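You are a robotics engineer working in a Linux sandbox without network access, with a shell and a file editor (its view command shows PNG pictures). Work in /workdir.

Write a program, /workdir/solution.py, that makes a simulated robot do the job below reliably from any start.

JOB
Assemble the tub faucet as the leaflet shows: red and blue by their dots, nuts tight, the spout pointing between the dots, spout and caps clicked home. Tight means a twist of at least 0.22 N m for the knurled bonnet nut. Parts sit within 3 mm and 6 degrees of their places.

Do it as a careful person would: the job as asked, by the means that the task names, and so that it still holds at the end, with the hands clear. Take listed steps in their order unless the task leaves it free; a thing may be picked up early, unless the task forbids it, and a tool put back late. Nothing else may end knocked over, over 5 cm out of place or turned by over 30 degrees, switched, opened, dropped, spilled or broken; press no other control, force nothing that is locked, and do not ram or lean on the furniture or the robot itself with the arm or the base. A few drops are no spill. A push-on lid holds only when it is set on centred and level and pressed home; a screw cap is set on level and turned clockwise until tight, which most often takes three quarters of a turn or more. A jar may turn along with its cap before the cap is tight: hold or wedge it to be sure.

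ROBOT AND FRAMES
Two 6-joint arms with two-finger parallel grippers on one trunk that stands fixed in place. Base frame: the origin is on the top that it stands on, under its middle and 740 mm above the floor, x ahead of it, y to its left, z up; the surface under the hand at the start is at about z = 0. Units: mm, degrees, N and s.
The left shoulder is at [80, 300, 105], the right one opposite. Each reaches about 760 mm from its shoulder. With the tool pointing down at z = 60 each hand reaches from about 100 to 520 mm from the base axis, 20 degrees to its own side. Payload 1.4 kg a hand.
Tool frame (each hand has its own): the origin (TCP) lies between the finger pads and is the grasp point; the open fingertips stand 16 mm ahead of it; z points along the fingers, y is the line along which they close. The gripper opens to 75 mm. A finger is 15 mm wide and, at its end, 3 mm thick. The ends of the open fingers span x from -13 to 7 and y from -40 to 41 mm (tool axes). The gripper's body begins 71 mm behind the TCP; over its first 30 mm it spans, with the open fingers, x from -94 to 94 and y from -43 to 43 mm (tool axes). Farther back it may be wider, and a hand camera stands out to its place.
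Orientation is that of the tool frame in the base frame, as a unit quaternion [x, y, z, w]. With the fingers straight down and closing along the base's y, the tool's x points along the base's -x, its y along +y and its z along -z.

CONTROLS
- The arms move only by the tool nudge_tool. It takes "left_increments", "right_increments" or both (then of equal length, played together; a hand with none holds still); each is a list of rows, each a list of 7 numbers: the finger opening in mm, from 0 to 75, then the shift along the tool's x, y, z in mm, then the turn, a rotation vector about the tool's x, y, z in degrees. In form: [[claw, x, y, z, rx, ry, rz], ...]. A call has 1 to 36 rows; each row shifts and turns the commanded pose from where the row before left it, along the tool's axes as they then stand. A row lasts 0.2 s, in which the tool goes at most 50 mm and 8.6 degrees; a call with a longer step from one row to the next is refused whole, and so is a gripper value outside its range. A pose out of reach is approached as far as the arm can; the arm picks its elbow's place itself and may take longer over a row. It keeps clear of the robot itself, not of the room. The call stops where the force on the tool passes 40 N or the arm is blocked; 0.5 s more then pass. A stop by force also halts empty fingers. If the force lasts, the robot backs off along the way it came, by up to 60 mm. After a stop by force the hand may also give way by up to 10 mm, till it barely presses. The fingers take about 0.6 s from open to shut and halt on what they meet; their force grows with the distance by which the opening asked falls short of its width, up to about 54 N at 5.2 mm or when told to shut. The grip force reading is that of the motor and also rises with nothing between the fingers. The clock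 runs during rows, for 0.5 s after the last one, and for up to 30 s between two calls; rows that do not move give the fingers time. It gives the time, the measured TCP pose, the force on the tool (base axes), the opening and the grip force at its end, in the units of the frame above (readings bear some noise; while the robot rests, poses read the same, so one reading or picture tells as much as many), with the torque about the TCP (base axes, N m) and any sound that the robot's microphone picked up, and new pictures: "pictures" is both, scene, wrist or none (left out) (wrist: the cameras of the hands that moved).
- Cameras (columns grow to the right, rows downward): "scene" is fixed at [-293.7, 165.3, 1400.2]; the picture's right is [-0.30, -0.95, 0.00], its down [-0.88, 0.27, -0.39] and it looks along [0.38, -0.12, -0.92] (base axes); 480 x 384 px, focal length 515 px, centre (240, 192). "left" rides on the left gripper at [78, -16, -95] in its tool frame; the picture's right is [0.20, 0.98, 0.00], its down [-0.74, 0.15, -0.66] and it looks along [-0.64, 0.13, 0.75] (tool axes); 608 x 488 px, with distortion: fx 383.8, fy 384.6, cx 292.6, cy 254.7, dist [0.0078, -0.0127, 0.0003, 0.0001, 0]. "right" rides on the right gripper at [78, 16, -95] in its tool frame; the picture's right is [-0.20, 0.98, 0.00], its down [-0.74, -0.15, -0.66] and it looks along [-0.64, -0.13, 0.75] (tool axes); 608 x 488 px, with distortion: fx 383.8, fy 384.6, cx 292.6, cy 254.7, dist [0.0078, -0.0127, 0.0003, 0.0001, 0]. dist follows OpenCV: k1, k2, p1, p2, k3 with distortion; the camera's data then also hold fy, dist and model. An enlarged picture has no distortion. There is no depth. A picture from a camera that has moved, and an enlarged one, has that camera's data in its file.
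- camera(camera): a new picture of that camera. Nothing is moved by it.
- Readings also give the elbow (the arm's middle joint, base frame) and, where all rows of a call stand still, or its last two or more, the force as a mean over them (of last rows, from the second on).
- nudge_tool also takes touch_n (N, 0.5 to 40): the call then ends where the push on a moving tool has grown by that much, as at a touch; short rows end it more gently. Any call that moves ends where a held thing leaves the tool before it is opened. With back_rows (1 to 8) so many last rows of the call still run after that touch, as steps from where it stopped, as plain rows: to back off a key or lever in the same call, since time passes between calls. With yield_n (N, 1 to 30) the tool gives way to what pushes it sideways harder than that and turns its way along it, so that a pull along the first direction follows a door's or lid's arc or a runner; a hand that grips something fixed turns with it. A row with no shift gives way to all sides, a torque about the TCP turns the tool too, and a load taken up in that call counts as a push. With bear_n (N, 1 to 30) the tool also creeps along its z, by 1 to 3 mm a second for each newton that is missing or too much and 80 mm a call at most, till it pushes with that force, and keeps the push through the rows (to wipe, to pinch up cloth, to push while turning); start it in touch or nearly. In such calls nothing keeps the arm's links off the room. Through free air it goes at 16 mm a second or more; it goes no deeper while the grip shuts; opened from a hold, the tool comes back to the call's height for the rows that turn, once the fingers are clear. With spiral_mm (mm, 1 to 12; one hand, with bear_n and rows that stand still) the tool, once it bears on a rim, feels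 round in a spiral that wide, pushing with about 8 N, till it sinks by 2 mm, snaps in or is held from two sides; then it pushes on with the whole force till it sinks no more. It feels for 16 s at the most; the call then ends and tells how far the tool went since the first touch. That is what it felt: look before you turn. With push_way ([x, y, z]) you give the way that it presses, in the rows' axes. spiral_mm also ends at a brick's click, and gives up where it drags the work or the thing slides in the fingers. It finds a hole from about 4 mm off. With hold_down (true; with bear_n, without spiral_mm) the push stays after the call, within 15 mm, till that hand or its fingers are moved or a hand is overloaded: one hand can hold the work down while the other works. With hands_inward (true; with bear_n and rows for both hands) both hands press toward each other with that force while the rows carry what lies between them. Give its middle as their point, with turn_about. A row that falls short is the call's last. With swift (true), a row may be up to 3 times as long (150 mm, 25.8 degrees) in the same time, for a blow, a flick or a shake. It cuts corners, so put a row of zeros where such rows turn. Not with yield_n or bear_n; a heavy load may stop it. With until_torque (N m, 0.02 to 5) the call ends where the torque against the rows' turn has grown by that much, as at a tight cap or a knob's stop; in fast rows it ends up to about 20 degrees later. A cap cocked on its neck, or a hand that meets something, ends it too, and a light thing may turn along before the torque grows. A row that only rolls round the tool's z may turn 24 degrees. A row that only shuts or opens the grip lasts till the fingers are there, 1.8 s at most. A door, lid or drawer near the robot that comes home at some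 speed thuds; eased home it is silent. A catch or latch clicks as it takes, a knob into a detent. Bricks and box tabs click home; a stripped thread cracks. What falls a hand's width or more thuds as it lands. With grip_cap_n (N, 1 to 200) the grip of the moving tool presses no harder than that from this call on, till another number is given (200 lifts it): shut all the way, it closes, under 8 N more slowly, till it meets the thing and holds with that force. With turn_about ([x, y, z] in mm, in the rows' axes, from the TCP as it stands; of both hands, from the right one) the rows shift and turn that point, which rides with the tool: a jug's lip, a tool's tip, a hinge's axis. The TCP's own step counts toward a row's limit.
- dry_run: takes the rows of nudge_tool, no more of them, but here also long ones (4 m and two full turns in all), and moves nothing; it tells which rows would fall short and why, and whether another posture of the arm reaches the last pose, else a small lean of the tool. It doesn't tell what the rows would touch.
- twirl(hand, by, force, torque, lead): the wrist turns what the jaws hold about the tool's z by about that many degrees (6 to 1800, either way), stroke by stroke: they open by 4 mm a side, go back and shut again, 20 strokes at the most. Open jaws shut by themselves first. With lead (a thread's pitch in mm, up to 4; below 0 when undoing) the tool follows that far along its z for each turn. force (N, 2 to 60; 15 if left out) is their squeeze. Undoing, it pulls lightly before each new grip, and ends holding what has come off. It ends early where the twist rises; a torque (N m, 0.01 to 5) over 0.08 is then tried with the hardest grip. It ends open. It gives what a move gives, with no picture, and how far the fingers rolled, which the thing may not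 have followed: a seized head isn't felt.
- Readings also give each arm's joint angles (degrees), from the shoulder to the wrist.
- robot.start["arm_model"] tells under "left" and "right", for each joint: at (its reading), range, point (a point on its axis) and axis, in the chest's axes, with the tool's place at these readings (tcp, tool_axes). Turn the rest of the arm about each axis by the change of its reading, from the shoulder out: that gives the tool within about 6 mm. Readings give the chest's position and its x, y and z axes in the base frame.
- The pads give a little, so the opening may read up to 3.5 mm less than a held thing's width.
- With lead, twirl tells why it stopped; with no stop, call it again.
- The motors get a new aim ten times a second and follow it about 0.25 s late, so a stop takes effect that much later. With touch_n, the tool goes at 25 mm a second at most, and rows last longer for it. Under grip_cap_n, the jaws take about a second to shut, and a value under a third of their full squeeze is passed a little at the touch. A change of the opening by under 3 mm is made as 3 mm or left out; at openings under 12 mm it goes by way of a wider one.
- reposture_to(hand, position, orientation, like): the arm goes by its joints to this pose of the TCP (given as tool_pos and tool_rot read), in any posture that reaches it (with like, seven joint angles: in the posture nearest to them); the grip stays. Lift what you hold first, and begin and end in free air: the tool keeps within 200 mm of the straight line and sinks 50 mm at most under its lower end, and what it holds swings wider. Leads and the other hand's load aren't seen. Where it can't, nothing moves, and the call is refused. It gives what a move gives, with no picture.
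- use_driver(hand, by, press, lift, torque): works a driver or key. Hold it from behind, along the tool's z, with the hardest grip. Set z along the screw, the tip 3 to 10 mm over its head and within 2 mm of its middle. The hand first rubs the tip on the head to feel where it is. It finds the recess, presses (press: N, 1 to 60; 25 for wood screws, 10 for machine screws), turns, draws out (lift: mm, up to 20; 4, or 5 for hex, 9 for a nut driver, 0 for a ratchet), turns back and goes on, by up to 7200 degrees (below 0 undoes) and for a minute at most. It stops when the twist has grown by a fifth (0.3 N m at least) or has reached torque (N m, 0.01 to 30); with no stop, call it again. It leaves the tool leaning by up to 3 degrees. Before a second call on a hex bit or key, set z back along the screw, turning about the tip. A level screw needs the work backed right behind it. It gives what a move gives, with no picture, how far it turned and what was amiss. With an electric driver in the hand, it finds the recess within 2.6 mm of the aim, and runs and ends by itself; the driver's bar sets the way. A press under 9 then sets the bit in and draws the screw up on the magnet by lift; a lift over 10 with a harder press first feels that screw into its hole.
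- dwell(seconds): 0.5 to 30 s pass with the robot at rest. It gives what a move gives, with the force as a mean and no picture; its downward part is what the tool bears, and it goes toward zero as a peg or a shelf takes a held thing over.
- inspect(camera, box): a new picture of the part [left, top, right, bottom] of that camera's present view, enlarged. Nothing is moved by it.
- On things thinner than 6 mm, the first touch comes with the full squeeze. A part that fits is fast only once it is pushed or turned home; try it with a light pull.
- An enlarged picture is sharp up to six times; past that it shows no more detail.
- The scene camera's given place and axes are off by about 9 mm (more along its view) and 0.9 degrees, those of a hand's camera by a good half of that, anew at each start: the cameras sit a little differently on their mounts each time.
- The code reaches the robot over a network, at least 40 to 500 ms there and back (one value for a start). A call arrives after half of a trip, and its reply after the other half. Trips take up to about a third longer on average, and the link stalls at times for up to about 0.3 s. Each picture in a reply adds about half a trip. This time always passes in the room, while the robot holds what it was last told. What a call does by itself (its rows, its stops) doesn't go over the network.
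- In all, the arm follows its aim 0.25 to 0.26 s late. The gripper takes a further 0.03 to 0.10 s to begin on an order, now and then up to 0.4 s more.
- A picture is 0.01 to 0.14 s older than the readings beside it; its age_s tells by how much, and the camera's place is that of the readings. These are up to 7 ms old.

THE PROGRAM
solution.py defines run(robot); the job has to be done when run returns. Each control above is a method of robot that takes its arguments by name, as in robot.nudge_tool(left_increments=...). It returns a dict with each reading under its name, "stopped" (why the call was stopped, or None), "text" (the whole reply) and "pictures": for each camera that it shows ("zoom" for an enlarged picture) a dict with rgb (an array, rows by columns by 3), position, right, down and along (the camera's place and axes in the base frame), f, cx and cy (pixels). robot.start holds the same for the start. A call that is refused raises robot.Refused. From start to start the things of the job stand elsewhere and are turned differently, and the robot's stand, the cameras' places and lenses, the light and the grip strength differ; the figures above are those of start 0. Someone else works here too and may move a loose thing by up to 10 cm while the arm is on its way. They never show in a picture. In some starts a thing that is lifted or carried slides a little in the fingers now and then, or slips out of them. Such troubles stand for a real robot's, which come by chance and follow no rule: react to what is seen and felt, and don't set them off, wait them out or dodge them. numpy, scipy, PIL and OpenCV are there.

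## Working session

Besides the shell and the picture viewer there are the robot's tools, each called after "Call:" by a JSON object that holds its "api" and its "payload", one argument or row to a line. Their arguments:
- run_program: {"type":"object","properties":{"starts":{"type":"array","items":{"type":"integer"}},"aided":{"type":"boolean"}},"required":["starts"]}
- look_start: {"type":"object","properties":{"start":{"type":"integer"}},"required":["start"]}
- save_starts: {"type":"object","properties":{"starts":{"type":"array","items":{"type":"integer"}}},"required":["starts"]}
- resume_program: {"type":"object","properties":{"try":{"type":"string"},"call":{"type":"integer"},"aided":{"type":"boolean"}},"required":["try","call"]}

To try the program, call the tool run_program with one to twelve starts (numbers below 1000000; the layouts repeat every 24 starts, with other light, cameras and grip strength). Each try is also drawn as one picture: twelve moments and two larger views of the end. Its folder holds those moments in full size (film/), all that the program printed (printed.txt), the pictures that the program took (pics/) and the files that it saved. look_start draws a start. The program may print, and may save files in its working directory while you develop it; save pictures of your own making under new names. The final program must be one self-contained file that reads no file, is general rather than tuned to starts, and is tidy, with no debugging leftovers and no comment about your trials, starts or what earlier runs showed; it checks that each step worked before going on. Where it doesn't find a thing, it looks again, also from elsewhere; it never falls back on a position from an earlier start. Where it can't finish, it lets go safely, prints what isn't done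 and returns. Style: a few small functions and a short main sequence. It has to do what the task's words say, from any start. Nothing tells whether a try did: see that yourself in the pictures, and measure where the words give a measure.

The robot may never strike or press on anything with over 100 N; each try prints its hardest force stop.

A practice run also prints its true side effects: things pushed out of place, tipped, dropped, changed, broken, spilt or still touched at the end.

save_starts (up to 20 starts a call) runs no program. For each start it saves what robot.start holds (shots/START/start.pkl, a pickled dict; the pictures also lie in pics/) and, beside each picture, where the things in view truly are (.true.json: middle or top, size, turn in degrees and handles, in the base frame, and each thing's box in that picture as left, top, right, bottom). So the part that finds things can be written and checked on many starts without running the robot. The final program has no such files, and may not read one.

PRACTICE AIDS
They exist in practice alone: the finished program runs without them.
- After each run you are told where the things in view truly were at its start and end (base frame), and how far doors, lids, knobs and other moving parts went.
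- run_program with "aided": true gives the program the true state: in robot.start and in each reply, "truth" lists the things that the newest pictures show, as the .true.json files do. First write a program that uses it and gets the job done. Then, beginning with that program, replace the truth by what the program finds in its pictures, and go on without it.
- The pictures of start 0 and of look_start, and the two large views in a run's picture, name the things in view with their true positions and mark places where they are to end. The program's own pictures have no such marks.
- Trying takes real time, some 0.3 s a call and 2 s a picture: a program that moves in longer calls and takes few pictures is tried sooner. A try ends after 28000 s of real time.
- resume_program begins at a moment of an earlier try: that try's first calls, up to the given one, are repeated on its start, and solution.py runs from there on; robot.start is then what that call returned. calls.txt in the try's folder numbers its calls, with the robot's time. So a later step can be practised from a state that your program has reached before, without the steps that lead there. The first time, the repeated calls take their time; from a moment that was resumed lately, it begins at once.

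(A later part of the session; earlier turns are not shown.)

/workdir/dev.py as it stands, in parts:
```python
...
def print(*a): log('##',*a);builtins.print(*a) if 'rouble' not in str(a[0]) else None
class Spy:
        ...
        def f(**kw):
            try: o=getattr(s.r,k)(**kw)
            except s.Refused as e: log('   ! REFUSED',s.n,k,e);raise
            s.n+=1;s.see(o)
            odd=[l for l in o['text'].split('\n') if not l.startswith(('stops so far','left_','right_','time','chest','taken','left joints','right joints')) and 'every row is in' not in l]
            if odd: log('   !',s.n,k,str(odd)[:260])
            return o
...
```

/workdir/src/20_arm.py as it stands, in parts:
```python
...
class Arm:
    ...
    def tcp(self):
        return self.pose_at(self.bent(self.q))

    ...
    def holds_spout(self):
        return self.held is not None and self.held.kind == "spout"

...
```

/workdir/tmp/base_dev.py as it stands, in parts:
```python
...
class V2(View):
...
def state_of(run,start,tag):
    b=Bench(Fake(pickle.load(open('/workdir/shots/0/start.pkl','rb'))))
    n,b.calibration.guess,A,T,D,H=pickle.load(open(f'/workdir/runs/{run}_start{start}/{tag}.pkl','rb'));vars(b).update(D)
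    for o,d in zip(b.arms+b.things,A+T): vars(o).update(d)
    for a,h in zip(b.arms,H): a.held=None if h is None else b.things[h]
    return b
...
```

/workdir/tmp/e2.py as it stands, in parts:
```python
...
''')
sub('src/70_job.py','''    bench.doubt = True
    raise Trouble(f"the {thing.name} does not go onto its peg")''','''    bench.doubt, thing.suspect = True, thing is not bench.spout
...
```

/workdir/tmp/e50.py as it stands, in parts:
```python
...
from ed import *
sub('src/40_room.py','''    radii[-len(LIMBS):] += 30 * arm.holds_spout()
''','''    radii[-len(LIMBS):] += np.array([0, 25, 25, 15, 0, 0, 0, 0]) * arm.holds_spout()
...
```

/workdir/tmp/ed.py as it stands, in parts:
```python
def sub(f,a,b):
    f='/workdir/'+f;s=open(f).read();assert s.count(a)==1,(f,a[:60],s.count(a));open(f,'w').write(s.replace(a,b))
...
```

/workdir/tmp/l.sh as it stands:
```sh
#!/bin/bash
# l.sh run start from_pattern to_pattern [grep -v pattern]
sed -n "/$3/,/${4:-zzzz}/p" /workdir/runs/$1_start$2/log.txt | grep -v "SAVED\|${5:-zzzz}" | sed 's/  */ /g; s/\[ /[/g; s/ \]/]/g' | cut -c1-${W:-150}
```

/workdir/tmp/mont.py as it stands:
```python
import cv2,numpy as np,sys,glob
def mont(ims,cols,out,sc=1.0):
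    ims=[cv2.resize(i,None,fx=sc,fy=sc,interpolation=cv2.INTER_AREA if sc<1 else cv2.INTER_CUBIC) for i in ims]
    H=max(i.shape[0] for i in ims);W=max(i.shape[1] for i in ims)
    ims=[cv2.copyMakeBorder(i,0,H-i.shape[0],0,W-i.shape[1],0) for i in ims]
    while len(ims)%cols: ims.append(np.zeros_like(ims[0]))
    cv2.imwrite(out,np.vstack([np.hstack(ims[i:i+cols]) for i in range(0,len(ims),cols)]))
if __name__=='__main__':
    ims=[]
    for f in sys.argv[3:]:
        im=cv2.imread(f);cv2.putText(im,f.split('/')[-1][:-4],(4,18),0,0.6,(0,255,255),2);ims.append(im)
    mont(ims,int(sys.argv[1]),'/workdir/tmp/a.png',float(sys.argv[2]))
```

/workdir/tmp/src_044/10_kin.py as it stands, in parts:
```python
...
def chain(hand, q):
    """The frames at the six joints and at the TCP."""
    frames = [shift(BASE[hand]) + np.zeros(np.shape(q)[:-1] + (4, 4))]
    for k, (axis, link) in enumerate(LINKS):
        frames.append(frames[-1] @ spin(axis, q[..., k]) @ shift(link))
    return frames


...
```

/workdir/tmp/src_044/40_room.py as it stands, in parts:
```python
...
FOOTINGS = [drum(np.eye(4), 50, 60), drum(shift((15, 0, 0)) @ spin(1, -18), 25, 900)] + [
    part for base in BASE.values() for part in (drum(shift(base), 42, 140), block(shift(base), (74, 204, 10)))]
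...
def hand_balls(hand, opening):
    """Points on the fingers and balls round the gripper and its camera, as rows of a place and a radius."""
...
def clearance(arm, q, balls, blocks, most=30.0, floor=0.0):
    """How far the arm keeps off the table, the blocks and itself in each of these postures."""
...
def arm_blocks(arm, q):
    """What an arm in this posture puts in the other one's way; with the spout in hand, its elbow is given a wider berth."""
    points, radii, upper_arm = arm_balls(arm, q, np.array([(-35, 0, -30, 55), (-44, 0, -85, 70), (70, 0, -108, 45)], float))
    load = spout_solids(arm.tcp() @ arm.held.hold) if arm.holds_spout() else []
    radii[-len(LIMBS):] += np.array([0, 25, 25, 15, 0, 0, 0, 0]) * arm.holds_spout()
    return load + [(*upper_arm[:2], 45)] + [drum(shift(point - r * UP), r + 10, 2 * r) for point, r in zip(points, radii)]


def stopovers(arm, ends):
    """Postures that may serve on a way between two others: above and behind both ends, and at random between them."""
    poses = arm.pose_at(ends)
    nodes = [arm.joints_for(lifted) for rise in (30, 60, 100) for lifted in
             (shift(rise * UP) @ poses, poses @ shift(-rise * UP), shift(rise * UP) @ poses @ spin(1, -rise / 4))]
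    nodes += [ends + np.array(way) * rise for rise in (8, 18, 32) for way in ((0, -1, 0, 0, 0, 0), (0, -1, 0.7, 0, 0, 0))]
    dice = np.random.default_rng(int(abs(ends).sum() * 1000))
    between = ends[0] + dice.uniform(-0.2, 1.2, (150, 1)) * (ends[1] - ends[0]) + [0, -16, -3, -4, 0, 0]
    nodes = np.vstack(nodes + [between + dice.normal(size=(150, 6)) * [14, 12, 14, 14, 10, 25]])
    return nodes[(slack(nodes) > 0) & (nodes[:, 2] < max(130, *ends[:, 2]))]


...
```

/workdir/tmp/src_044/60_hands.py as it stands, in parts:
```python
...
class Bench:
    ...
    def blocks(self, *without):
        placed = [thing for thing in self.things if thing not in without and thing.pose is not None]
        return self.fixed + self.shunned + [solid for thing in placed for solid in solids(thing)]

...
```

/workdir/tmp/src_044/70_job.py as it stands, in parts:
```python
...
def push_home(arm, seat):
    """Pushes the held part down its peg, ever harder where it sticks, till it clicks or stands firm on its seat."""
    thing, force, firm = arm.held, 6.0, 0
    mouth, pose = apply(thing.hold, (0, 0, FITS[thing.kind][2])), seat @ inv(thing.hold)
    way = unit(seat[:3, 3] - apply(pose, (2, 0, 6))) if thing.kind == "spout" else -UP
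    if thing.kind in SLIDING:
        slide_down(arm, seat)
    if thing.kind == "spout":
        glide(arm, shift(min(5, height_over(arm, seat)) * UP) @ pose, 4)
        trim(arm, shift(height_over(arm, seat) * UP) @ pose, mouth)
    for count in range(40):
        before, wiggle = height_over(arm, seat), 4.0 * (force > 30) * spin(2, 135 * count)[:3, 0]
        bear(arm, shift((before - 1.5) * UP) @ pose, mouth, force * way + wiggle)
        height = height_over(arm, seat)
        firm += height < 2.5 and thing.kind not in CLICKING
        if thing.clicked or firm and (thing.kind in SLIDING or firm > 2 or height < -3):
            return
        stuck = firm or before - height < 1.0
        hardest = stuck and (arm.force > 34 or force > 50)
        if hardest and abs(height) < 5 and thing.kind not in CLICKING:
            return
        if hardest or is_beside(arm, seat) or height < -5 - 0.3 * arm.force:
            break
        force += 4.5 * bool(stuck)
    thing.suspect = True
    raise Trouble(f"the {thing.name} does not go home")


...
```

Call:
{"api": "run_program", "payload": {
  "starts": [210,211,212,213,214,215,216,217,218,219],
  "aided": true
}}

```text
start 210: the program ran to its end; ended at 2164 s after 964 calls; force stops 0; side effects: none; picture: runs/049_start210/film.png
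truly, at the start (base frame, mm): faucet deck plate middle [333.0, -104.0, 43.0], turned -91.0 degrees; valve cartridge middle [470.0, 88.0, 41.0], turned -19.0 degrees; valve cover middle [225.0, -214.0, 21.0], turned -75.0 degrees; crystal knob middle [258.0, -331.0, 18.0], turned 102.0 degrees; valve cartridge middle [317.0, 115.0, 41.0], turned -99.0 degrees; valve cover middle [549.0, -433.0, 21.0], turned -144.0 degrees; crystal knob middle [158.0, -39.0, 18.0], turned 19.0 degrees; spout flange middle [457.0, -339.0, 6.0], turned 44.0 degrees; knurled bonnet nut middle [155.0, -319.0, 11.0], turned -80.0 degrees; index cap middle [170.0, -452.0, 7.0], turned 11.0 degrees; knurled bonnet nut middle [378.0, -368.0, 11.0], turned -68.0 degrees; index cap middle [318.0, -344.0, 7.0], turned -153.0 degrees; arched spout middle [472.0, 245.0, 80.0], turned -89.0 degrees; spout holder middle [472.0, 245.0, 44.0], turned -89.0 degrees; leaflet middle [637.0, -128.0, 133.0], turned -93.0 degrees
truly, at the end (base frame, mm): faucet deck plate middle [333.0, -104.0, 43.0], turned -91.0 degrees; valve cover middle [335.0, 10.0, 67.0], turned -82.0 degrees; crystal knob middle [332.0, -219.0, 105.0], turned 59.0 degrees; valve cover middle [331.0, -219.0, 67.0], turned -115.0 degrees; crystal knob middle [334.0, 11.0, 105.0], turned 1.0 degrees; spout flange middle [345.0, -104.0, 52.0], turned 74.0 degrees; index cap middle [334.0, 11.0, 130.0], turned -128.0 degrees; index cap middle [332.0, -219.0, 130.0], turned -124.0 degrees; arched spout middle [288.0, -104.0, 118.0], turned -90.0 degrees; diverter button middle [275.0, -104.0, 178.0], turned 133.0 degrees; spout holder middle [471.0, 245.0, 44.0], turned -89.0 degrees
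a look is left out: the right arm finds no free way
a look is left out: the right arm finds no free way
a look is left out: the right arm finds no free way
a look is left out: the right arm finds no free way
The faucet is assembled.

start 211: the program ran to its end; ended at 1625 s after 805 calls; force stops 0; side effects: none; picture: runs/049_start211/film.png
truly, at the start (base frame, mm): faucet deck plate middle [318.0, 190.0, 43.0], turned -90.0 degrees; valve cartridge middle [463.0, 306.0, 41.0], turned 146.0 degrees; valve cover middle [262.0, -282.0, 21.0], turned -163.0 degrees; valve cartridge middle [169.0, 464.0, 41.0], turned -105.0 degrees; valve cover middle [432.0, -318.0, 21.0], turned -11.0 degrees; crystal knob middle [217.0, 38.0, 18.0], turned -8.0 degrees; spout flange middle [567.0, -134.0, 6.0], turned -85.0 degrees; knurled bonnet nut middle [175.0, -55.0, 11.0], turned -82.0 degrees; knurled bonnet nut middle [382.0, -244.0, 11.0], turned -106.0 degrees; arched spout middle [409.0, 510.0, 80.0], turned -86.0 degrees; diverter button middle [436.0, 228.0, 9.0], turned -173.0 degrees; spout holder middle [409.0, 510.0, 44.0], turned -86.0 degrees; leaflet middle [646.0, 154.0, 133.0], turned -92.0 degrees
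truly, at the end (base frame, mm): faucet deck plate middle [318.0, 190.0, 43.0], turned -90.0 degrees; valve cover middle [317.0, 306.0, 67.0], turned -26.0 degrees; crystal knob middle [318.0, 305.0, 105.0], turned -80.0 degrees; valve cover middle [319.0, 75.0, 67.0], turned 43.0 degrees; crystal knob middle [318.0, 75.0, 105.0], turned -50.0 degrees; spout flange middle [331.0, 190.0, 52.0], turned -54.0 degrees; index cap middle [318.0, 305.0, 130.0], turned 176.0 degrees; index cap middle [318.0, 75.0, 130.0], turned 129.0 degrees; arched spout middle [273.0, 191.0, 118.0], turned -91.0 degrees; diverter button middle [260.0, 191.0, 178.0], turned 109.0 degrees; spout holder middle [409.0, 510.0, 44.0], turned -86.0 degrees
The faucet is assembled.

start 212: the program ran to its end; ended at 1562 s after 793 calls; force stops 0; side effects: none; picture: runs/049_start212/film.png
truly, at the start (base frame, mm): faucet deck plate middle [336.0, -165.0, 43.0], turned -96.0 degrees; valve cartridge middle [372.0, 258.0, 41.0], turned -165.0 degrees; valve cover middle [476.0, -359.0, 21.0], turned 126.0 degrees; crystal knob middle [317.0, -577.0, 18.0], turned -86.0 degrees; valve cartridge middle [103.0, -141.0, 41.0], turned 10.0 degrees; valve cover middle [606.0, -512.0, 21.0], turned 14.0 degrees; crystal knob middle [350.0, -697.0, 18.0], turned 48.0 degrees; spout flange middle [345.0, -425.0, 6.0], turned 156.0 degrees; knurled bonnet nut middle [180.0, -334.0, 11.0], turned -107.0 degrees; index cap middle [143.0, -607.0, 7.0], turned -111.0 degrees; knurled bonnet nut middle [389.0, -568.0, 11.0], turned 176.0 degrees; index cap middle [362.0, -513.0, 7.0], turned 36.0 degrees; arched spout middle [372.0, 130.0, 80.0], turned -90.0 degrees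; diverter button middle [224.0, -196.0, 9.0], turned -19.0 degrees; spout holder middle [373.0, 130.0, 44.0], turned -90.0 degrees
truly, at the end (base frame, mm): faucet deck plate middle [336.0, -165.0, 43.0], turned -96.0 degrees; valve cover middle [348.0, -51.0, 67.0], turned 173.0 degrees; crystal knob middle [347.0, -51.0, 105.0], turned -2.0 degrees; valve cover middle [325.0, -279.0, 67.0], turned 102.0 degrees; crystal knob middle [325.0, -280.0, 105.0], turned 100.0 degrees; spout flange middle [348.0, -166.0, 52.0], turned -155.0 degrees; index cap middle [347.0, -51.0, 130.0], turned -2.0 degrees; index cap middle [325.0, -280.0, 130.0], turned 72.0 degrees; arched spout middle [291.0, -161.0, 118.0], turned -95.0 degrees; diverter button middle [278.0, -160.0, 178.0], turned 110.0 degrees; spout holder middle [372.0, 130.0, 44.0], turned -90.0 degrees
The faucet is assembled.

start 213: the program ran to its end; ended at 1864 s after 864 calls; force stops 0; side effects: none; picture: runs/049_start213/film.png
truly, at the start (base frame, mm): faucet deck plate middle [293.0, 101.0, 43.0], turned 53.0 degrees; valve cartridge middle [191.0, 354.0, 41.0], turned -168.0 degrees; valve cover middle [526.0, -157.0, 21.0], turned -38.0 degrees; crystal knob middle [213.0, -201.0, 18.0], turned 125.0 degrees; valve cartridge middle [195.0, 400.0, 41.0], turned -60.0 degrees; valve cover middle [549.0, -299.0, 21.0], turned 119.0 degrees; crystal knob middle [431.0, -345.0, 18.0], turned 55.0 degrees; spout flange middle [408.0, -189.0, 6.0], turned -104.0 degrees; knurled bonnet nut middle [320.0, -185.0, 11.0], turned -31.0 degrees; index cap middle [143.0, -176.0, 7.0], turned -101.0 degrees; knurled bonnet nut middle [206.0, -322.0, 11.0], turned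 -69.0 degrees; index cap middle [458.0, -110.0, 7.0], turned -92.0 degrees; arched spout middle [386.0, 466.0, 80.0], turned -100.0 degrees; diverter button middle [470.0, 216.0, 9.0], turned 166.0 degrees; spout holder middle [387.0, 466.0, 44.0], turned -100.0 degrees; leaflet middle [627.0, 208.0, 133.0], turned -93.0 degrees
truly, at the end (base frame, mm): faucet deck plate middle [293.0, 101.0, 43.0], turned 53.0 degrees; valve cover middle [363.0, 194.0, 67.0], turned -11.0 degrees; crystal knob middle [362.0, 194.0, 105.0], turned 178.0 degrees; valve cover middle [224.0, 8.0, 67.0], turned 173.0 degrees; crystal knob middle [224.0, 9.0, 105.0], turned 121.0 degrees; spout flange middle [283.0, 109.0, 52.0], turned -74.0 degrees; index cap middle [224.0, 9.0, 130.0], turned -36.0 degrees; index cap middle [362.0, 194.0, 130.0], turned -62.0 degrees; arched spout middle [330.0, 75.0, 118.0], turned 54.0 degrees; diverter button middle [340.0, 67.0, 178.0], turned 88.0 degrees; spout holder middle [387.0, 466.0, 44.0], turned -100.0 degrees
The faucet is assembled.

start 214: the program ran to its end; ended at 2174 s after 956 calls; force stops 0; side effects: none; picture: runs/049_start214/film.png
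truly, at the start (base frame, mm): faucet deck plate middle [295.0, 95.0, 43.0], turned 177.0 degrees; valve cartridge middle [316.0, 263.0, 41.0], turned -94.0 degrees; valve cover middle [402.0, -163.0, 21.0], turned -140.0 degrees; crystal knob middle [217.0, -100.0, 18.0], turned -92.0 degrees; valve cartridge middle [172.0, 413.0, 11.0], turned -74.0 degrees; valve cover middle [76.0, -143.0, 21.0], turned 40.0 degrees; crystal knob middle [514.0, -147.0, 18.0], turned 24.0 degrees; spout flange middle [525.0, -356.0, 6.0], turned -27.0 degrees; knurled bonnet nut middle [236.0, -211.0, 11.0], turned -118.0 degrees; arched spout middle [307.0, 418.0, 80.0], turned -79.0 degrees; diverter button middle [192.0, 279.0, 9.0], turned 25.0 degrees; spout holder middle [307.0, 418.0, 44.0], turned -79.0 degrees; leaflet middle [620.0, 112.0, 133.0], turned -89.0 degrees
truly, at the end (base frame, mm): faucet deck plate middle [295.0, 95.0, 43.0], turned 177.0 degrees; valve cover middle [181.0, 102.0, 67.0], turned -96.0 degrees; crystal knob middle [180.0, 102.0, 105.0], turned -139.0 degrees; valve cover middle [409.0, 88.0, 67.0], turned 96.0 degrees; crystal knob middle [410.0, 89.0, 105.0], turned 58.0 degrees; spout flange middle [294.0, 84.0, 52.0], turned 55.0 degrees; index cap middle [410.0, 89.0, 130.0], turned -81.0 degrees; index cap middle [180.0, 102.0, 130.0], turned -54.0 degrees; arched spout middle [298.0, 141.0, 118.0], turned 176.0 degrees; diverter button middle [299.0, 153.0, 178.0], turned -147.0 degrees; spout holder middle [307.0, 419.0, 44.0], turned -79.0 degrees
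The faucet is assembled.

start 215: the program ran to its end; ended at 1751 s after 852 calls; force stops 0; side effects: none; picture: runs/049_start215/film.png
truly, at the start (base frame, mm): faucet deck plate middle [445.0, 191.0, 43.0], turned -135.0 degrees; valve cartridge middle [535.0, 495.0, 41.0], turned -28.0 degrees; valve cover middle [557.0, 135.0, 21.0], turned -62.0 degrees; crystal knob middle [440.0, -10.0, 18.0], turned -147.0 degrees; valve cartridge middle [519.0, 416.0, 41.0], turned -81.0 degrees; valve cover middle [429.0, -117.0, 21.0], turned 174.0 degrees; crystal knob middle [126.0, 135.0, 18.0], turned -46.0 degrees; spout flange middle [332.0, 344.0, 6.0], turned -43.0 degrees; knurled bonnet nut middle [292.0, 4.0, 11.0], turned -125.0 degrees; index cap middle [102.0, 22.0, 7.0], turned -151.0 degrees; knurled bonnet nut middle [197.0, 6.0, 11.0], turned -162.0 degrees; index cap middle [320.0, -122.0, 7.0], turned 95.0 degrees; arched spout middle [738.0, 377.0, 80.0], turned -132.0 degrees; diverter button middle [307.0, 435.0, 9.0], turned 29.0 degrees; leaflet middle [710.0, 21.0, 133.0], turned -133.0 degrees
truly, at the end (base frame, mm): faucet deck plate middle [445.0, 191.0, 43.0], turned -135.0 degrees; valve cover middle [527.0, 273.0, 67.0], turned -53.0 degrees; crystal knob middle [526.0, 272.0, 105.0], turned -113.0 degrees; valve cover middle [363.0, 110.0, 67.0], turned -165.0 degrees; crystal knob middle [364.0, 110.0, 105.0], turned 107.0 degrees; spout flange middle [453.0, 182.0, 52.0], turned -70.0 degrees; index cap middle [526.0, 272.0, 130.0], turned 15.0 degrees; index cap middle [364.0, 110.0, 130.0], turned 129.0 degrees; arched spout middle [413.0, 223.0, 118.0], turned -135.0 degrees; diverter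 button middle [404.0, 232.0, 178.0], turned -24.0 degrees
The faucet is assembled.

start 216: the program ran to its end; ended at 1843 s after 887 calls; force stops 0; side effects: none; picture: runs/049_start216/film.png
truly, at the start (base frame, mm): faucet deck plate middle [257.0, 2.0, 43.0], turned 2.0 degrees; valve cartridge middle [159.0, 250.0, 41.0], turned -99.0 degrees; valve cover middle [493.0, -266.0, 21.0], turned -47.0 degrees; crystal knob middle [188.0, 118.0, 18.0], turned -105.0 degrees; valve cover middle [182.0, -271.0, 21.0], turned -51.0 degrees; crystal knob middle [148.0, -399.0, 18.0], turned 170.0 degrees; spout flange middle [319.0, -392.0, 6.0], turned 33.0 degrees; knurled bonnet nut middle [254.0, -97.0, 11.0], turned -15.0 degrees; index cap middle [302.0, -273.0, 7.0], turned -76.0 degrees; knurled bonnet nut middle [414.0, -236.0, 11.0], turned -105.0 degrees; arched spout middle [410.0, 451.0, 80.0], turned -96.0 degrees; spout holder middle [410.0, 451.0, 44.0], turned -96.0 degrees; leaflet middle [619.0, 69.0, 133.0], turned -98.0 degrees
truly, at the end (base frame, mm): faucet deck plate middle [256.0, 3.0, 43.0], turned 1.0 degrees; valve cover middle [370.0, 6.0, 67.0], turned 118.0 degrees; crystal knob middle [371.0, 6.0, 105.0], turned -33.0 degrees; spout flange middle [256.0, 14.0, 52.0], turned 107.0 degrees; index cap middle [371.0, 6.0, 130.0], turned -76.0 degrees; arched spout middle [257.0, -43.0, 118.0], turned 0.0 degrees; diverter button middle [257.0, -55.0, 178.0], turned 105.0 degrees; spout holder middle [410.0, 451.0, 44.0], turned -96.0 degrees
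The faucet is assembled.

start 217: the program ran to its end; ended at 1718 s after 806 calls; force stops 0; side effects: none; picture: runs/049_start217/film.png
truly, at the start (base frame, mm): faucet deck plate middle [318.0, 7.0, 43.0], turned 96.0 degrees; valve cartridge middle [198.0, 317.0, 41.0], turned 42.0 degrees; valve cover middle [377.0, -305.0, 21.0], turned -115.0 degrees; crystal knob middle [112.0, 76.0, 18.0], turned 156.0 degrees; valve cartridge middle [206.0, 115.0, 41.0], turned 163.0 degrees; valve cover middle [524.0, -319.0, 21.0], turned -161.0 degrees; crystal knob middle [163.0, -472.0, 18.0], turned 116.0 degrees; spout flange middle [487.0, -216.0, 6.0], turned -18.0 degrees; knurled bonnet nut middle [193.0, -122.0, 11.0], turned -114.0 degrees; knurled bonnet nut middle [326.0, -396.0, 11.0], turned -103.0 degrees; index cap middle [186.0, -188.0, 7.0], turned -12.0 degrees; arched spout middle [377.0, 407.0, 80.0], turned -71.0 degrees; diverter button middle [350.0, 239.0, 9.0], turned -103.0 degrees; spout holder middle [377.0, 407.0, 44.0], turned -71.0 degrees; leaflet middle [555.0, 54.0, 133.0], turned -94.0 degrees
truly, at the end (base frame, mm): faucet deck plate middle [318.0, 7.0, 43.0], turned 96.0 degrees; valve cover middle [305.0, 121.0, 67.0], turned -19.0 degrees; crystal knob middle [306.0, 121.0, 105.0], turned 144.0 degrees; valve cover middle [329.0, -108.0, 67.0], turned -127.0 degrees; crystal knob middle [329.0, -108.0, 105.0], turned 91.0 degrees; spout flange middle [305.0, 6.0, 52.0], turned -159.0 degrees; index cap middle [329.0, -108.0, 130.0], turned -178.0 degrees; index cap middle [306.0, 121.0, 130.0], turned 36.0 degrees; arched spout middle [363.0, 12.0, 118.0], turned 96.0 degrees; diverter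 button middle [375.0, 13.0, 178.0], turned -103.0 degrees; spout holder middle [378.0, 407.0, 44.0], turned -71.0 degrees
The faucet is assembled.

start 218: the program ran to its end; ended at 2440 s after 1051 calls; force stops 0; side effects: none; picture: runs/049_start218/film.png
truly, at the start (base frame, mm): faucet deck plate middle [306.0, 187.0, 43.0], turned -92.0 degrees; valve cover middle [457.0, -238.0, 21.0], turned 16.0 degrees; crystal knob middle [195.0, 77.0, 18.0], turned -143.0 degrees; valve cartridge middle [445.0, 373.0, 41.0], turned -169.0 degrees; valve cover middle [40.0, -101.0, 21.0], turned -109.0 degrees; crystal knob middle [288.0, -311.0, 18.0], turned 107.0 degrees; spout flange middle [489.0, 5.0, 6.0], turned 157.0 degrees; knurled bonnet nut middle [241.0, -74.0, 11.0], turned -120.0 degrees; index cap middle [120.0, -71.0, 7.0], turned 103.0 degrees; knurled bonnet nut middle [433.0, -160.0, 11.0], turned -101.0 degrees; arched spout middle [340.0, 551.0, 80.0], turned -93.0 degrees; diverter button middle [518.0, 212.0, 9.0], turned 44.0 degrees; leaflet middle [648.0, 206.0, 133.0], turned -89.0 degrees; spout holder middle [340.0, 551.0, 44.0], turned -93.0 degrees
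truly, at the end (base frame, mm): faucet deck plate middle [306.0, 187.0, 43.0], turned -92.0 degrees; valve cover middle [309.0, 301.0, 67.0], turned 21.0 degrees; crystal knob middle [303.0, 72.0, 105.0], turned 156.0 degrees; valve cover middle [302.0, 73.0, 67.0], turned -57.0 degrees; crystal knob middle [309.0, 302.0, 105.0], turned -130.0 degrees; spout flange middle [318.0, 187.0, 52.0], turned 173.0 degrees; index cap middle [309.0, 302.0, 130.0], turned 177.0 degrees; index cap middle [303.0, 72.0, 130.0], turned -69.0 degrees; arched spout middle [261.0, 189.0, 118.0], turned -92.0 degrees; diverter button middle [248.0, 189.0, 178.0], turned 26.0 degrees; spout holder middle [340.0, 551.0, 44.0], turned -93.0 degrees
The faucet is assembled.

start 219: the program ran to its end; ended at 1627 s after 781 calls; force stops 0; side effects: none; picture: runs/049_start219/film.png
truly, at the start (base frame, mm): faucet deck plate middle [330.0, 0.0, 43.0], turned -90.0 degrees; valve cartridge middle [187.0, 414.0, 41.0], turned 148.0 degrees; valve cover middle [484.0, -262.0, 21.0], turned 39.0 degrees; crystal knob middle [187.0, -170.0, 18.0], turned 117.0 degrees; valve cover middle [377.0, -239.0, 21.0], turned -168.0 degrees; crystal knob middle [226.0, 37.0, 18.0], turned 52.0 degrees; spout flange middle [459.0, 18.0, 6.0], turned -121.0 degrees; index cap middle [381.0, -426.0, 7.0], turned -72.0 degrees; knurled bonnet nut middle [249.0, -338.0, 11.0], turned -70.0 degrees; index cap middle [343.0, -334.0, 7.0], turned 123.0 degrees; arched spout middle [372.0, 330.0, 80.0], turned -90.0 degrees; diverter button middle [58.0, 95.0, 9.0], turned 144.0 degrees; spout holder middle [373.0, 330.0, 44.0], turned -90.0 degrees; leaflet middle [627.0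, 71.0, 133.0], turned -85.0 degrees
truly, at the end (base frame, mm): faucet deck plate middle [330.0, 0.0, 43.0], turned -90.0 degrees; valve cover middle [329.0, -116.0, 67.0], turned 69.0 degrees; crystal knob middle [330.0, -115.0, 105.0], turned -129.0 degrees; valve cover middle [330.0, 116.0, 67.0], turned -136.0 degrees; crystal knob middle [330.0, 115.0, 105.0], turned 22.0 degrees; spout flange middle [341.0, 1.0, 52.0], turned -151.0 degrees; index cap middle [330.0, 115.0, 130.0], turned -6.0 degrees; index cap middle [330.0, -115.0, 130.0], turned 165.0 degrees; arched spout middle [284.0, 1.0, 118.0], turned -91.0 degrees; diverter button middle [272.0, 1.0, 178.0], turned -41.0 degrees; spout holder middle [373.0, 330.0, 44.0], turned -90.0 degrees
The faucet is assembled.
```

```bash
cd /workdir && cp tmp/final_044.py solution.py; rm -rf runs/049_start*/pics; cat tmp/tr.sh; tmp/tr.sh 049 | cut -c1-200; grep -h "left cap\|left knob" runs/049_start216/log.txt
```

```text
#!/bin/bash
for d in /workdir/runs/$1_start*; do echo "== ${d##*start}"; grep -h "##\|STEP\|leant\|Traceback" $d/log.txt | grep -B1 "##\|leant\|Traceback" | grep -v "^--\|retire\|assembled" | cut -c1-110 | uniq -c | sed 's/^ *1 / /; s/## trouble://'; done
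== 210
 STEP put_spout_on_spout
      4 ## a look is left out: the right arm finds no free way
  the spout does not go home
== 211
 STEP put_on_red_cap
  the red cap is no longer where it was
== 212
== 213
== 214
 STEP put_on_blue_cartridge
  a move fell short
 STEP put_on_blue_knob
  a move was stopped (stopped in row 8 (left hand): the held thing left the tool; the commanded pose
== 215
== 216
== 217
== 218
 STEP put_on_blue_knob
  a move was stopped (stopped in row 10 (left hand): the held thing left the tool; the commanded pos
    ! 708 nudge_tool ['the right forearm leant on something, up to 4 N']
== 219
  left knob [141.9  -0.  105.4] 1.5 truth ([141.0, 0.0, 105.0], [87.0, 123.0], 0, -91.0)
  left knob [371.8   5.8 105.4] 1.5 truth ([371.0, 6.0, 105.0], [87.0, 124.0], 1, -33.0)
  left cap [141.9  -0.  130.4] 1.5 truth ([141.0, 0.0, 130.0], [123.0, 137.0], 0, -14.0)
  left cap [371.8   5.8 130.4] 1.5 truth ([371.0, 6.0, 130.0], [123.0, 137.0], 0, -76.0)
```

```bash
cd /workdir && W=190 tmp/l.sh 049 210 "STEP put_spout_on" "STEP put_on_button"
```

```text
STEP put_spout_on_spout
 plan spout left lean 42.0 at [530.6 244.9 20.6] relay None
 [671] settle 0.51 moved [-2. -0.6 -0.9] -0.4 err [-1. -0.5 -0.3] yaw -90.3 -89.0
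 lifted [466.6 244.2 115.3] -89.7 1.3 w 38.5 ([467.0, 245.0, 115.0], [53.0, 177.0], 1, -90.0) ([471.0, 245.0, 44.0], [0.0, 87.0], 0, -89.0)
## a look is left out: the right arm finds no free way
 [694] looked at [315.6 -102.8 128.8] ['r291', 'r290', 'r291']
 [704] looked at [231. -102.7 184.5] ['r291', 'r289', 'r288']
 [706] inhand 0.29 [291. -100.5 157.1] tilt 1.7 tcp in part 83.8 w 38.5 err [1. 1.5 -2.9] true tilt 1 yaw -92.3 -89.0
 sight [345.7 -106.3 57.7] moved [0.4 -1.8] aside [4.4 0.5] rated [0.26, 0.24, 0.13, 0.19, 0.27]
 [724] looked at [316.3 -106.5 111.5] ['r373', 'r290', 'r371', 'r291']
## a look is left out: the right arm finds no free way
## a look is left out: the right arm finds no free way
## a look is left out: the right arm finds no free way
 [724] looked at [231.8 -107.2 167.2] []
 [725] inhand 0.34 [290.6 -104.4 139.9] tilt 1.1 tcp in part 85.8 w 38.1 err [0.6 3.6 -5.1] true tilt 1 yaw -88.7 -87.0
 [725] enter True depth 7.1 [347.4 -102.1 79.4] miss [1.7 4.3 21.6] F [0.6, -0.2, -2.3] -0.03 w 38.1
 [734] bear 6 [343.9 -101.4 51.8] miss [-1.8 4.9 -4.7] F [0.5, -4.2, 5.5] -0.05 w 38.5
 [735] bear 6 [344.1 -101.5 51.7] miss [-1.6 4.8 1.4] F [0.3, -3.2, 4.6] -0.01 w 38.5
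 [736] bear 11 [343.3 -101.8 49.2] miss [-2.4 4.6 -1.] F [-4.9, 5.0, 7.3] -0.01 w 38.5
## trouble: the spout does not go home
 rest [345.3 -104.5 56.7] tilt 0.0 tool 40.599999999999994
 [750] looked at [327. -79.4 128.6] ['r291', 'r370', 'r289', 'r290']
 [758] looked at [285.8 -5.7 184.4] ['r373', 'r290', 'r291']
 [760] inhand 0.33 [315. -55.1 162.3] tilt 1.9 tcp in part 80.8 w 38.5 err [4. 1.9 0.3] true tilt 2 yaw -152.7 -149.0
 sight [345.2 -104.2 57.] moved [-0.1 0.3] aside [-3.6 -3.6] rated [0.21, 0.15, 0.17, 0.21, 0.15]
 [775] looked at [331.2 -78.5 112.2] ['r291', 'r371', 'r373', 'r290']
 [783] looked at [290.6 -4.5 168.2] ['r292', 'r373', 'r370']
 [784] inhand 0.31 [318.5 -55.6 144.1] tilt 0.4 tcp in part 78.7 w 38.5 err [4.5 1.4 1.1] true tilt 1 yaw -152.2 -148.0
 [784] enter False depth 1.2 [345.7 -106.6 84.4] miss [0.5 -2.4 27.4] F [0.0, 2.0, -2.1] 0.01 w 38.5
 [794] looked at [330.3 -75.6 119.4] ['r292', 'r372', 'r373', 'r293']
 [802] looked at [291.4 -1. 175.8] ['r292', 'r372', 'r369']
 [803] inhand 0.30 [317.1 -53.2 149.9] tilt 1.1 tcp in part 78.6 w 38.5 err [4.1 0.8 0.9] true tilt 1 yaw -151.2 -148.0
 [822] looked at [331.2 -77.5 110.9] ['r291', 'r293', 'r372', 'r373']
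 [831] looked at [292.3 -2.6 166.8] ['r372', 'r292', 'r293']
 [832] inhand 0.30 [317.9 -55.3 142.2] tilt 2.3 tcp in part 77.5 w 38.5 err [2.9 -0.3 2.2] true tilt 2 yaw -154.4 -150.0
 [832] enter True depth 3.9 [344.7 -105.6 81.7] miss [1.2 -3.3 24.7] F [0.4, 1.2, -3.0] 0.05 w 38.5
 left spout [315.4 -52.2 117.] -150.6 truth ([312.0, -53.0, 116.0], [51.0, 181.0], 4, -147.0)
 [846] looked at [320. -60.5 122.] ['r292', 'r291', 'r228']
 [854] looked at [320. -60.5 122.] ['r290', 'r291', 'r289']
 on_post 0.33 [313.2 -53.3 114.] -147.2 3.6 ([312.0, -53.0, 116.0], [51.0, 181.0], 4, -147.0)
 found spo .33/1 
 plan spout right lean 8.0 at [346.3 -104.7 57.7] relay None
 [857] settle 0.56 moved [-0.7 -0.7 0.9] -0.0 err [0.5 -0.9 -1.] yaw -147.2 -147.0
 lifted [313.2 -56.6 154.9] -147.2 0.2 w 32.9 ([313.0, -55.0, 153.0], [89.0, 216.0], 2, -147.0) ([471.0, 245.0, 44.0], [0.0, 87.0], 0, -89.0)
 [875] looked at [314.8 -104.4 130.8] ['l289', 'l291', 'l288', 'l290']
 [881] looked at [230.2 -103.5 186.4] ['l288', 'l371', 'l228']
 [882] inhand 0.37 [288.9 -104.9 160.3] tilt 0.4 tcp in part 54.7 w 32.9 err [1.9 -0.9 2.3] true tilt 2 yaw -90.7 -90.0
 sight [345.7 -105.2 56.9] moved [0.3 -0.7] aside [0.9 -0.7] rated [0.29, 0.18, 0.2, 0.19, 0.23]
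 [890] bear 7 [344.2 -105.9 70.] miss [-1.5 -0.7 -11.5] F [2.2, 2.6, -2.2] 0.05 w 32.9
 [899] looked at [314.8 -105. 100.6] ['l289', 'l292', 'l288', 'l289']
 [905] looked at [230.9 -103. 157.2] ['l230', 'l372', 'l288']
 [906] inhand 0.37 [287.3 -103.6 130.1] tilt 0.9 tcp in part 55.5 w 32.9 err [1.3 -0.6 3.1] true tilt 2 yaw -91.1 -91.0
 [906] enter True depth 16.2 [343.8 -104.9 69.2] miss [-1.8 0.3 12.3] F [2.2, 2.6, -2.2] 0.05 w 32.9
 [915] bear 6 [343.4 -104.8 57.1] miss [-2.2 0.4 -4.3] F [-2.6, -0.6, 0.4] 0.01 w 32.9
 [916] bear 6 [343.2 -104.3 57.6] miss [-2.5 0.9 2.] F [2.4, 1.6, 4.7] 0.0 w 32.9
 [917] bear 10 [343.5 -104.2 55.7] miss [-2.2 1. -0.4] F [-4.5, -1.3, 7.2] -0.01 w 32.9
 [918] bear 10 [343.1 -104.3 56.8] miss [-2.5 0.9 2.5] F [0.5, 1.6, 8.8] 0.01 w 32.9
 [919] bear 15 [343.3 -104.2 54.8] miss [-2.4 1. -0.5] F [-5.0, -1.0, 12.4] -0.02 w 32.9
 [920] bear 15 [343.3 -104.3 55.9] miss [-2.4 0.9 2.6] F [-0.2, 2.7, 12.7] -0.02 w 32.9
 ! 921 nudge_tool ['heard: snap']
 [921] bear 20 [345.3 -104.5 54.] miss [-0.4 0.7 -0.4] F [-4.7, -3.7, 15.4] 0.0 w 32.9
 left spout [287.8 -103.9 116.7] -90.6 truth ([288.0, -104.0, 118.0], [57.0, 178.0], 0, -90.0)
 [931] looked at [275.6 -103.8 156.7] ['r232', 'r290', 'r229']
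STEP put_on_button
```

```bash
cd /workdir && W=190 tmp/l.sh 049 218 "STEP put_on_blue_knob" "STEP put_on_red_cap" | head -50
```

```text
STEP put_on_blue_knob
 plan blue knob left lean 16.0 at [195.8 78.7 0.3] relay None
 [670] settle 0.44 moved [0.9 -0.4 0.6] 0.0 err [1.7 1.3 0.9] yaw 0.0 -143.0
 [675] inhand 0.58 [184.9 88.5 68.9] tilt 0.5 tcp in part 22.6 w 42.8 err [0.9 1.5 0.9] true tilt 1
 ! 677 nudge_tool ['stopped in row 10 (left hand): the held thing left the tool; the commanded pose is now the measured one']
## trouble: a move was stopped (stopped in row 10 (left hand): the held thing left the tool; the commanded pose is now the measured one)
 [688] looked at [304.6 73.5 105.8] ['l229', 'l232', 'l230']
 on_peg 3 [0.12, -0.06]
 [694] looked at [304.6 73.5 0.] ['l372', 'l368', 'l290']
 [704] looked at [304.6 73.5 0.] ['r473', 'r472', 'r470']
 ! 707 inspect ['3.01 times; it has an f, cx and cy of its own']
 ! 708 nudge_tool ['the right forearm leant on something, up to 4 N']
 ! 710 inspect ['3.01 times; it has an f, cx and cy of its own']
 ! 714 inspect ['3.01 times; it has an f, cx and cy of its own']
 ! 718 inspect ['3.01 times; it has an f, cx and cy of its own']
 [718] looked at [91.1 177.7 18.6] ['r289', 'r284', 'r291', 'r372']
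 examine 0.26 (array([87.5, 180.6, 19.8]), 180.0) truth ([87.0, 178.0, 19.0], [-2.0, 41.0], 172, -25.0)
 found kno .26/3 
 plan blue knob right lean -128.0 at [87.5 180.6 37.8] relay None
 [721] settle 0.25 moved [-0.5 3.2 0.6] -0.2 err [0. 5.8 1.4] yaw -179.5 -25.0
 [728] inhand 0.39 [102.1 144.8 72.1] tilt 178.8 tcp in part 10.5 w 42.5 err [-0.9 4.8 3.1] true tilt 179
 rest [302.7 -72.7 22.5] tilt 90.0 tool 38.099999999999994
 [731] inhand 0.36 [310.4 -84.3 72.5] tilt 89.7 tcp in part 10.6 w 42.5 err [-0.6 0.7 -0.5] true tilt 91
 left knob [292.3 -61.2 22.5] 45.0 truth ([291.0, -65.0, 23.0], [-9.0, 54.0], 90, -135.0)
 [745] looked at [298. -66.9 0.] ['r294', 'r293', 'r294']
 ! 749 inspect ['3.01 times; it has an f, cx and cy of its own']
 ! 752 inspect ['3.01 times; it has an f, cx and cy of its own']
 ! 756 inspect ['3.01 times; it has an f, cx and cy of its own']
 ! 760 inspect ['3.01 times; it has an f, cx and cy of its own']
 [760] looked at [291.6 -64.5 23.2] ['l293', 'l290', 'l291', 'l291']
 examine 0.23 (array([292.3, -63.3, 22.7]), 90.0) truth ([291.0, -65.0, 23.0], [-9.0, 54.0], 90, -135.0)
 found kno .23/1 
 plan blue knob left lean -50.0 at [305.6 -75.5 22.7] relay None
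 [763] settle 0.31 moved [0.6 0.1 0.] -0.0 err [2.1 2. -0.3] yaw 136.6 -135.0
 [769] inhand 0.41 [269.9 -37.9 69.5] tilt 89.4 tcp in part 16.1 w 43.1 err [1.9 2.1 0.5] true tilt 89
 rest [166.5 136.5 3.7] tilt 16.0 tool 34.599999999999994
 [772] inhand 0.47 [151.3 119.5 71.9] tilt 16.4 tcp in part 16.0 w 43.1 err [2.3 2.5 -0.1] true tilt 15
 left knob [169.6 138.3 21.] 45.6 truth ([163.0, 133.0, 18.0], [0.0, 36.0], 0, 172.0)
 [786] looked at [168. 136.7 0.] ['r373', 'r293', 'r295']
 ! 789 inspect ['3.01 times; it has an f, cx and cy of its own']
 ! 792 inspect ['3.01 times; it has an f, cx and cy of its own']
 ! 796 inspect ['3.01 times; it has an f, cx and cy of its own']
 ! 799 inspect ['3.01 times; it has an f, cx and cy of its own']
 [799] looked at [162.2 135.5 18.6] ['r293', 'r291', 'r293', 'r292']
 examine 0.27 (array([163.2, 135.3, 19.3]), 0.0) truth ([163.0, 133.0, 18.0], [0.0, 36.0], 0, 172.0)
 found kno .27/2 
 plan blue knob right lean 24.0 at [163.2 135.3 1.3] relay None
 [802] settle 0.44 moved [0.3 0.3 0.7] 0.0 err [0.5 2.6 2.] yaw 20.2 172.0
 [813] inhand 0.44 [160.4 114.1 68.7] tilt 0.8 tcp in part 23.5 w 44.0 err [2.4 2.1 2.7] true tilt 1
 [816] inhand 0.42 [303.2 72.8 162.5] tilt 0.3 tcp in part 23.5 w 44.0 err [2.2 0.8 0.5] true tilt 0
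```

```bash
cd /workdir && cat tmp/base_dev.py | head -40; grep -c leant runs/0[34]*_start*/log.txt | grep -v ":0"; grep -h leant runs/0[34]*_start*/log.txt | cut -c1-120; sed -n '705,712p' runs/049_start218/calls.txt
```

```text
import os,glob,sys
os.environ['OMP_NUM_THREADS']='1';os.environ['OPENBLAS_NUM_THREADS']='1'
import pickle,time,json
for _f in sorted(glob.glob('/workdir/src/*.py')): exec(compile(open(_f).read(),_f,'exec'))
np.set_printoptions(precision=2,suppress=True,linewidth=170)
sys.path.insert(0,'/workdir/tmp')
from mont import mont
class Fake:
    def __init__(s,start): s.start=start
def load_survey(run):
    start,out=pickle.load(open(f'/workdir/runs/{run}/survey.pkl','rb'))
    rb=Fake(start);arms=[Arm(rb,h) for h in BASE];views=[];truth={};arms[0].other,arms[1].other=arms[::-1]
    for t in start.get('truth',[]): truth[(t['name'],tuple(t['centre']))]=t
    for aims,r in out:
        for t in r.get('truth',[]): truth[(t['name'],tuple(t['centre']))]=t
        for a in arms: a.aim=aims[a.hand];a.note(r)
        for a in arms: views.append(a.view(r['pictures'][a.hand]))
    return arms,views,list(truth.values())
def load_dense(run,arms):
    _,V=pickle.load(open(f'/workdir/runs/{run}/views.pkl','rb'));views=[]
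    for h,aim,r in V:
        a=[x for x in arms if x.hand==h][0];a.aim=aim;a.note(r);views.append(a.view(r['pictures'][h]))
    return views
RUNS=(0,1,3,5,6,8,11,13,17,20,22,23)
KIND={'valve cartridge':'cartridge','valve cover':'cover','crystal knob':'knob','spout flange':'flange','knurled bonnet nut':'nut','index cap':'cap','diverter button':'button','arched spout':'spout','spout holder':'holder','faucet deck plate':'plate'}
def true_pose(t):
    T=shift(np.array(t['centre'])*[1,1,0])@spin(2,t['yaw'])
    return T@shift(SEAT) if t['name']=='arched spout' else T
def calibrated(s,fresh=False):
    arms,views,truth=load_survey(f'008_start{s}');c=Calibration(arms);f=f'/workdir/tmp/cal{s}.pkl'
    if fresh or not os.path.exists(f):
        spots=c.begin(views);pickle.dump((c.guess,c.matches,c.marks,spots),open(f,'wb'))
    else:
        c.views=views;c.guess,c.matches,c.marks,spots=pickle.load(open(f,'rb'));c.cameras(c.guess)
        for v in views: v.place()
    return c,spots,truth
def draw(v,shape,pose,im=None,sc=1):
    im=cv2.resize(v.rgb[...,::-1],None,fx=sc,fy=sc,interpolation=cv2.INTER_CUBIC) if im is None else im
    for p in outline(shape,pose,v)[1]: cv2.circle(im,tuple(((p+.5)*sc-.5).round().astype(int)),1 if sc>1 else 0,(0,255,255),-1)
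    return im
runs/041_start128/log.txt:3
runs/049_start218/log.txt:1
   ! 791 nudge_tool ['the left forearm leant on something, up to 5 N']
   ! 840 nudge_tool ['the left forearm leant on something, up to 5 N']
   ! 842 nudge_tool ['the left forearm leant on something, up to 6 N']
   ! 708 nudge_tool ['the right forearm leant on something, up to 4 N']
705 1628.4 s nudge_tool
706 1628.6 s camera
707 1628.9 s inspect
708 1632.6 s nudge_tool
709 1632.8 s camera
710 1633.1 s inspect
711 1641.3 s nudge_tool
712 1643.7 s nudge_tool
```

```bash
cd /workdir && sed -n '40,80p' tmp/base_dev.py; cat > tmp/m30.py <<'EOF'
exec(open('/workdir/tmp/base_dev.py').read())
b=state_of('049',218,'put_on_red_knob')
V=[V2(f'/workdir/runs/049_start218/views/0718_look{k}.pkl') for k in range(4)]
l,r=b.arms;l.q=l.parked
for v in V: print(v.bent, v.tcp[:3,3], v.eye)
q=np.linspace(V[0].bent,V[1].bent,11)
balls=hand_balls('right',V[0].width)
for name,bl in [('pole',FOOTINGS[:2]),('feet',FOOTINGS[2:]),('left',arm_blocks(l,l.parked)),('things',b.blocks()[len(b.fixed):])]:
    print(name,clearance(r,q,balls,bl,200.,floor=-999))
for k in(0,5,10): print([f[:3,3].round() for f in chain('right',q[k])])
print([f[:3,3].round() for f in chain('left',l.parked)])
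EOF
python3 tmp/m30.py
```

```text
    return im
def load_close(s,arms):
    import re
    L=[l for l in open(f'/workdir/runs/010_start{s}/log.txt') if not l.startswith(' ')]
    F=sorted(glob.glob(f'/workdir/runs/010_start{s}/pics/*_zoom.png'));views=[]
    for l,f in zip(L,F):
        h='left' if ' left ' in l else 'right';a=[x for x in arms if x.hand==h][0]
        aim,d,_=[np.array(x.split(),float) for x in re.findall(r'\[(.*?)\]',l)]
        n=int(f.split('/')[-1][:3])-1;f=f'/workdir/runs/010_start{s}/pics/{n:03d}_{h}'
        p=json.load(open(f+'.json'));p['rgb']=cv2.imread(f+'.png')[...,::-1];a.aim=aim;a.width=75.;views.append(a.view(p));views[-1].name=l.split(h)[0].strip()
    return views
def rigid(A,B):
    a,b=A.mean(0),B.mean(0);H=(A-a).T@(B-b);T=spin(2,np.degrees(np.arctan2(H[0,1]-H[1,0],H[0,0]+H[1,1])));T[:2,3]=(b-apply(T,a))[:2];return T
def align(views,truth):
    P=[t for t in truth if KIND.get(t['name']) in('cap','nut','cover','flange','button','cartridge','knob') and not t['tilt']]
    T=np.eye(4)
    for r in(16,0,0):
        out=[]
        for t in P:
            S=SHAPES[KIND[t['name']]];p0=T@true_pose(t);vs=sorted([v for v in views if v.shows(v.project(p0[:3,3]))],key=lambda v:norm(v.eye-p0[:3,3]))[:7]
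            if r and KIND[t['name']] not in('cap','nut','cartridge'): continue
            b=max(((rating(a),p) for x in np.arange(-r,r+1,16) for y in np.arange(-r,r+1,16) for p,a in[fit(S,shift([x,y,0])@p0,vs,[10,10,6,0,0,0],(12,9,6,4,2,1.5,1))]),key=lambda t:t[0])
            out.append((t,b[1],b[0],len(vs)))
        A=np.array([true_pose(o[0])[:3,3] for o in out]);B=np.array([o[1][:3,3] for o in out]);k=np.array([o[2]>.25 for o in out])
        for lim in(12,6,4):
            T=rigid(A[k],B[k]);e=B-apply(T,A);k2=k&(norm(e[:,:2],axis=1)<lim);k=k2 if k2.sum()>2 else k
    return T,out,e
_view=Arm.view
def _v(self,picture):
    v=_view(self,picture);v.q=backward(self.hand,picture_pose(picture)@inv(self.given_mount));v.sign=self.aim-v.q;return v
Arm.view=_v
def all_truth(s):
    T={}
    for f in glob.glob(f'/workdir/shots/{s}/pics/*.true.json'):
        for t in json.load(open(f))['things']: T[(t['name'],tuple(t['centre']))]=t
    if s in RUNS:
        st,out=pickle.load(open(f'/workdir/runs/008_start{s}/survey.pkl','rb'))
        for _,r in out:
            for t in r.get('truth',[]): T[(t['name'],tuple(t['centre']))]=t
    return list(T.values())
def run_views(run,pkl='found'):
[ 66.87  17.16  84.42  66.09 -31.32  34.37] [100.08  80.02 159.84] [ 61.67   1.78 246.31]
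[89.59 20.86 71.82 73.16  3.42 87.71] [ 23.35 129.11 165.03] [-68.13 115.2  245.72]
[ 82.35  14.53  81.43  66.86  -1.63 -89.68] [148.52 113.3  169.25] [227.36  62.72 248.61]
[ 36.2    8.96 118.69  61.11 -71.94  29.96] [150.18 -22.3  163.67] [ 142.68 -110.64  248.6 ]
pole [80.33 67.38 55.53 45.41 37.8  33.42 32.7  35.55 41.4  49.42 57.04]
feet [55.73 55.68 55.64 55.61 55.59 55.57 55.56 55.55 55.56 55.56 55.58]
left [129.86 120.8  112.02 103.72  94.89  85.48  76.76  68.7   60.89  52.78  37.8 ]
things [ 80.43  89.2   98.62 108.69 119.41 130.78 141.54 149.29 157.34 165.63 174.04]
[array([  60., -300.,    0.]), array([  68., -282.,  105.]), array([  98., -210.,  357.]), array([197.,  22., 367.]), array([204.,  36., 295.]), array([204.,  36., 295.]), array([102.,  71., 161.])]
[array([  60., -300.,    0.]), array([  64., -280.,  105.]), array([  82., -196.,  355.]), array([133.,  49., 384.]), array([136.,  66., 312.]), array([136.,  66., 312.]), array([ 63.,  95., 159.])]
[array([  60., -300.,    0.]), array([  60., -280.,  105.]), array([  61., -186.,  352.]), array([ 63.,  62., 400.]), array([ 63.,  80., 328.]), array([ 63.,  80., 328.]), array([ 29., 119., 165.])]
[array([ 60., 300.,   0.]), array([ 77., 311., 105.]), array([-42., 236., 329.]), array([113., 333., 503.]), array([157., 361., 451.]), array([157., 361., 451.]), array([231., 407., 302.])]
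```

```bash
cd /workdir && cat > tmp/e52.py <<'EOF'
import sys;sys.path.insert(0,'/workdir/tmp')
from ed import *
sub('src/70_job.py','''    thing, force, firm = arm.held, 6.0, 0
''','''    thing, force, firm, lowest = arm.held, 6.0, 0, -9 if arm.holds_spout() else -5
''')
sub('src/70_job.py','height < -5 - 0.3 * arm.force','height < lowest - 0.3 * arm.force')
sub('src/40_room.py','''    nodes = np.vstack(nodes + [between + dice''','''    nodes = np.vstack(nodes + [arm.parked, between + dice''')
sub('src/40_room.py','above and behind both ends, and at random between them.','above and behind both ends, parked, and at random between them.')
EOF
python3 tmp/e52.py && python3 build.py dev.py
```

```text
2371 lines
```

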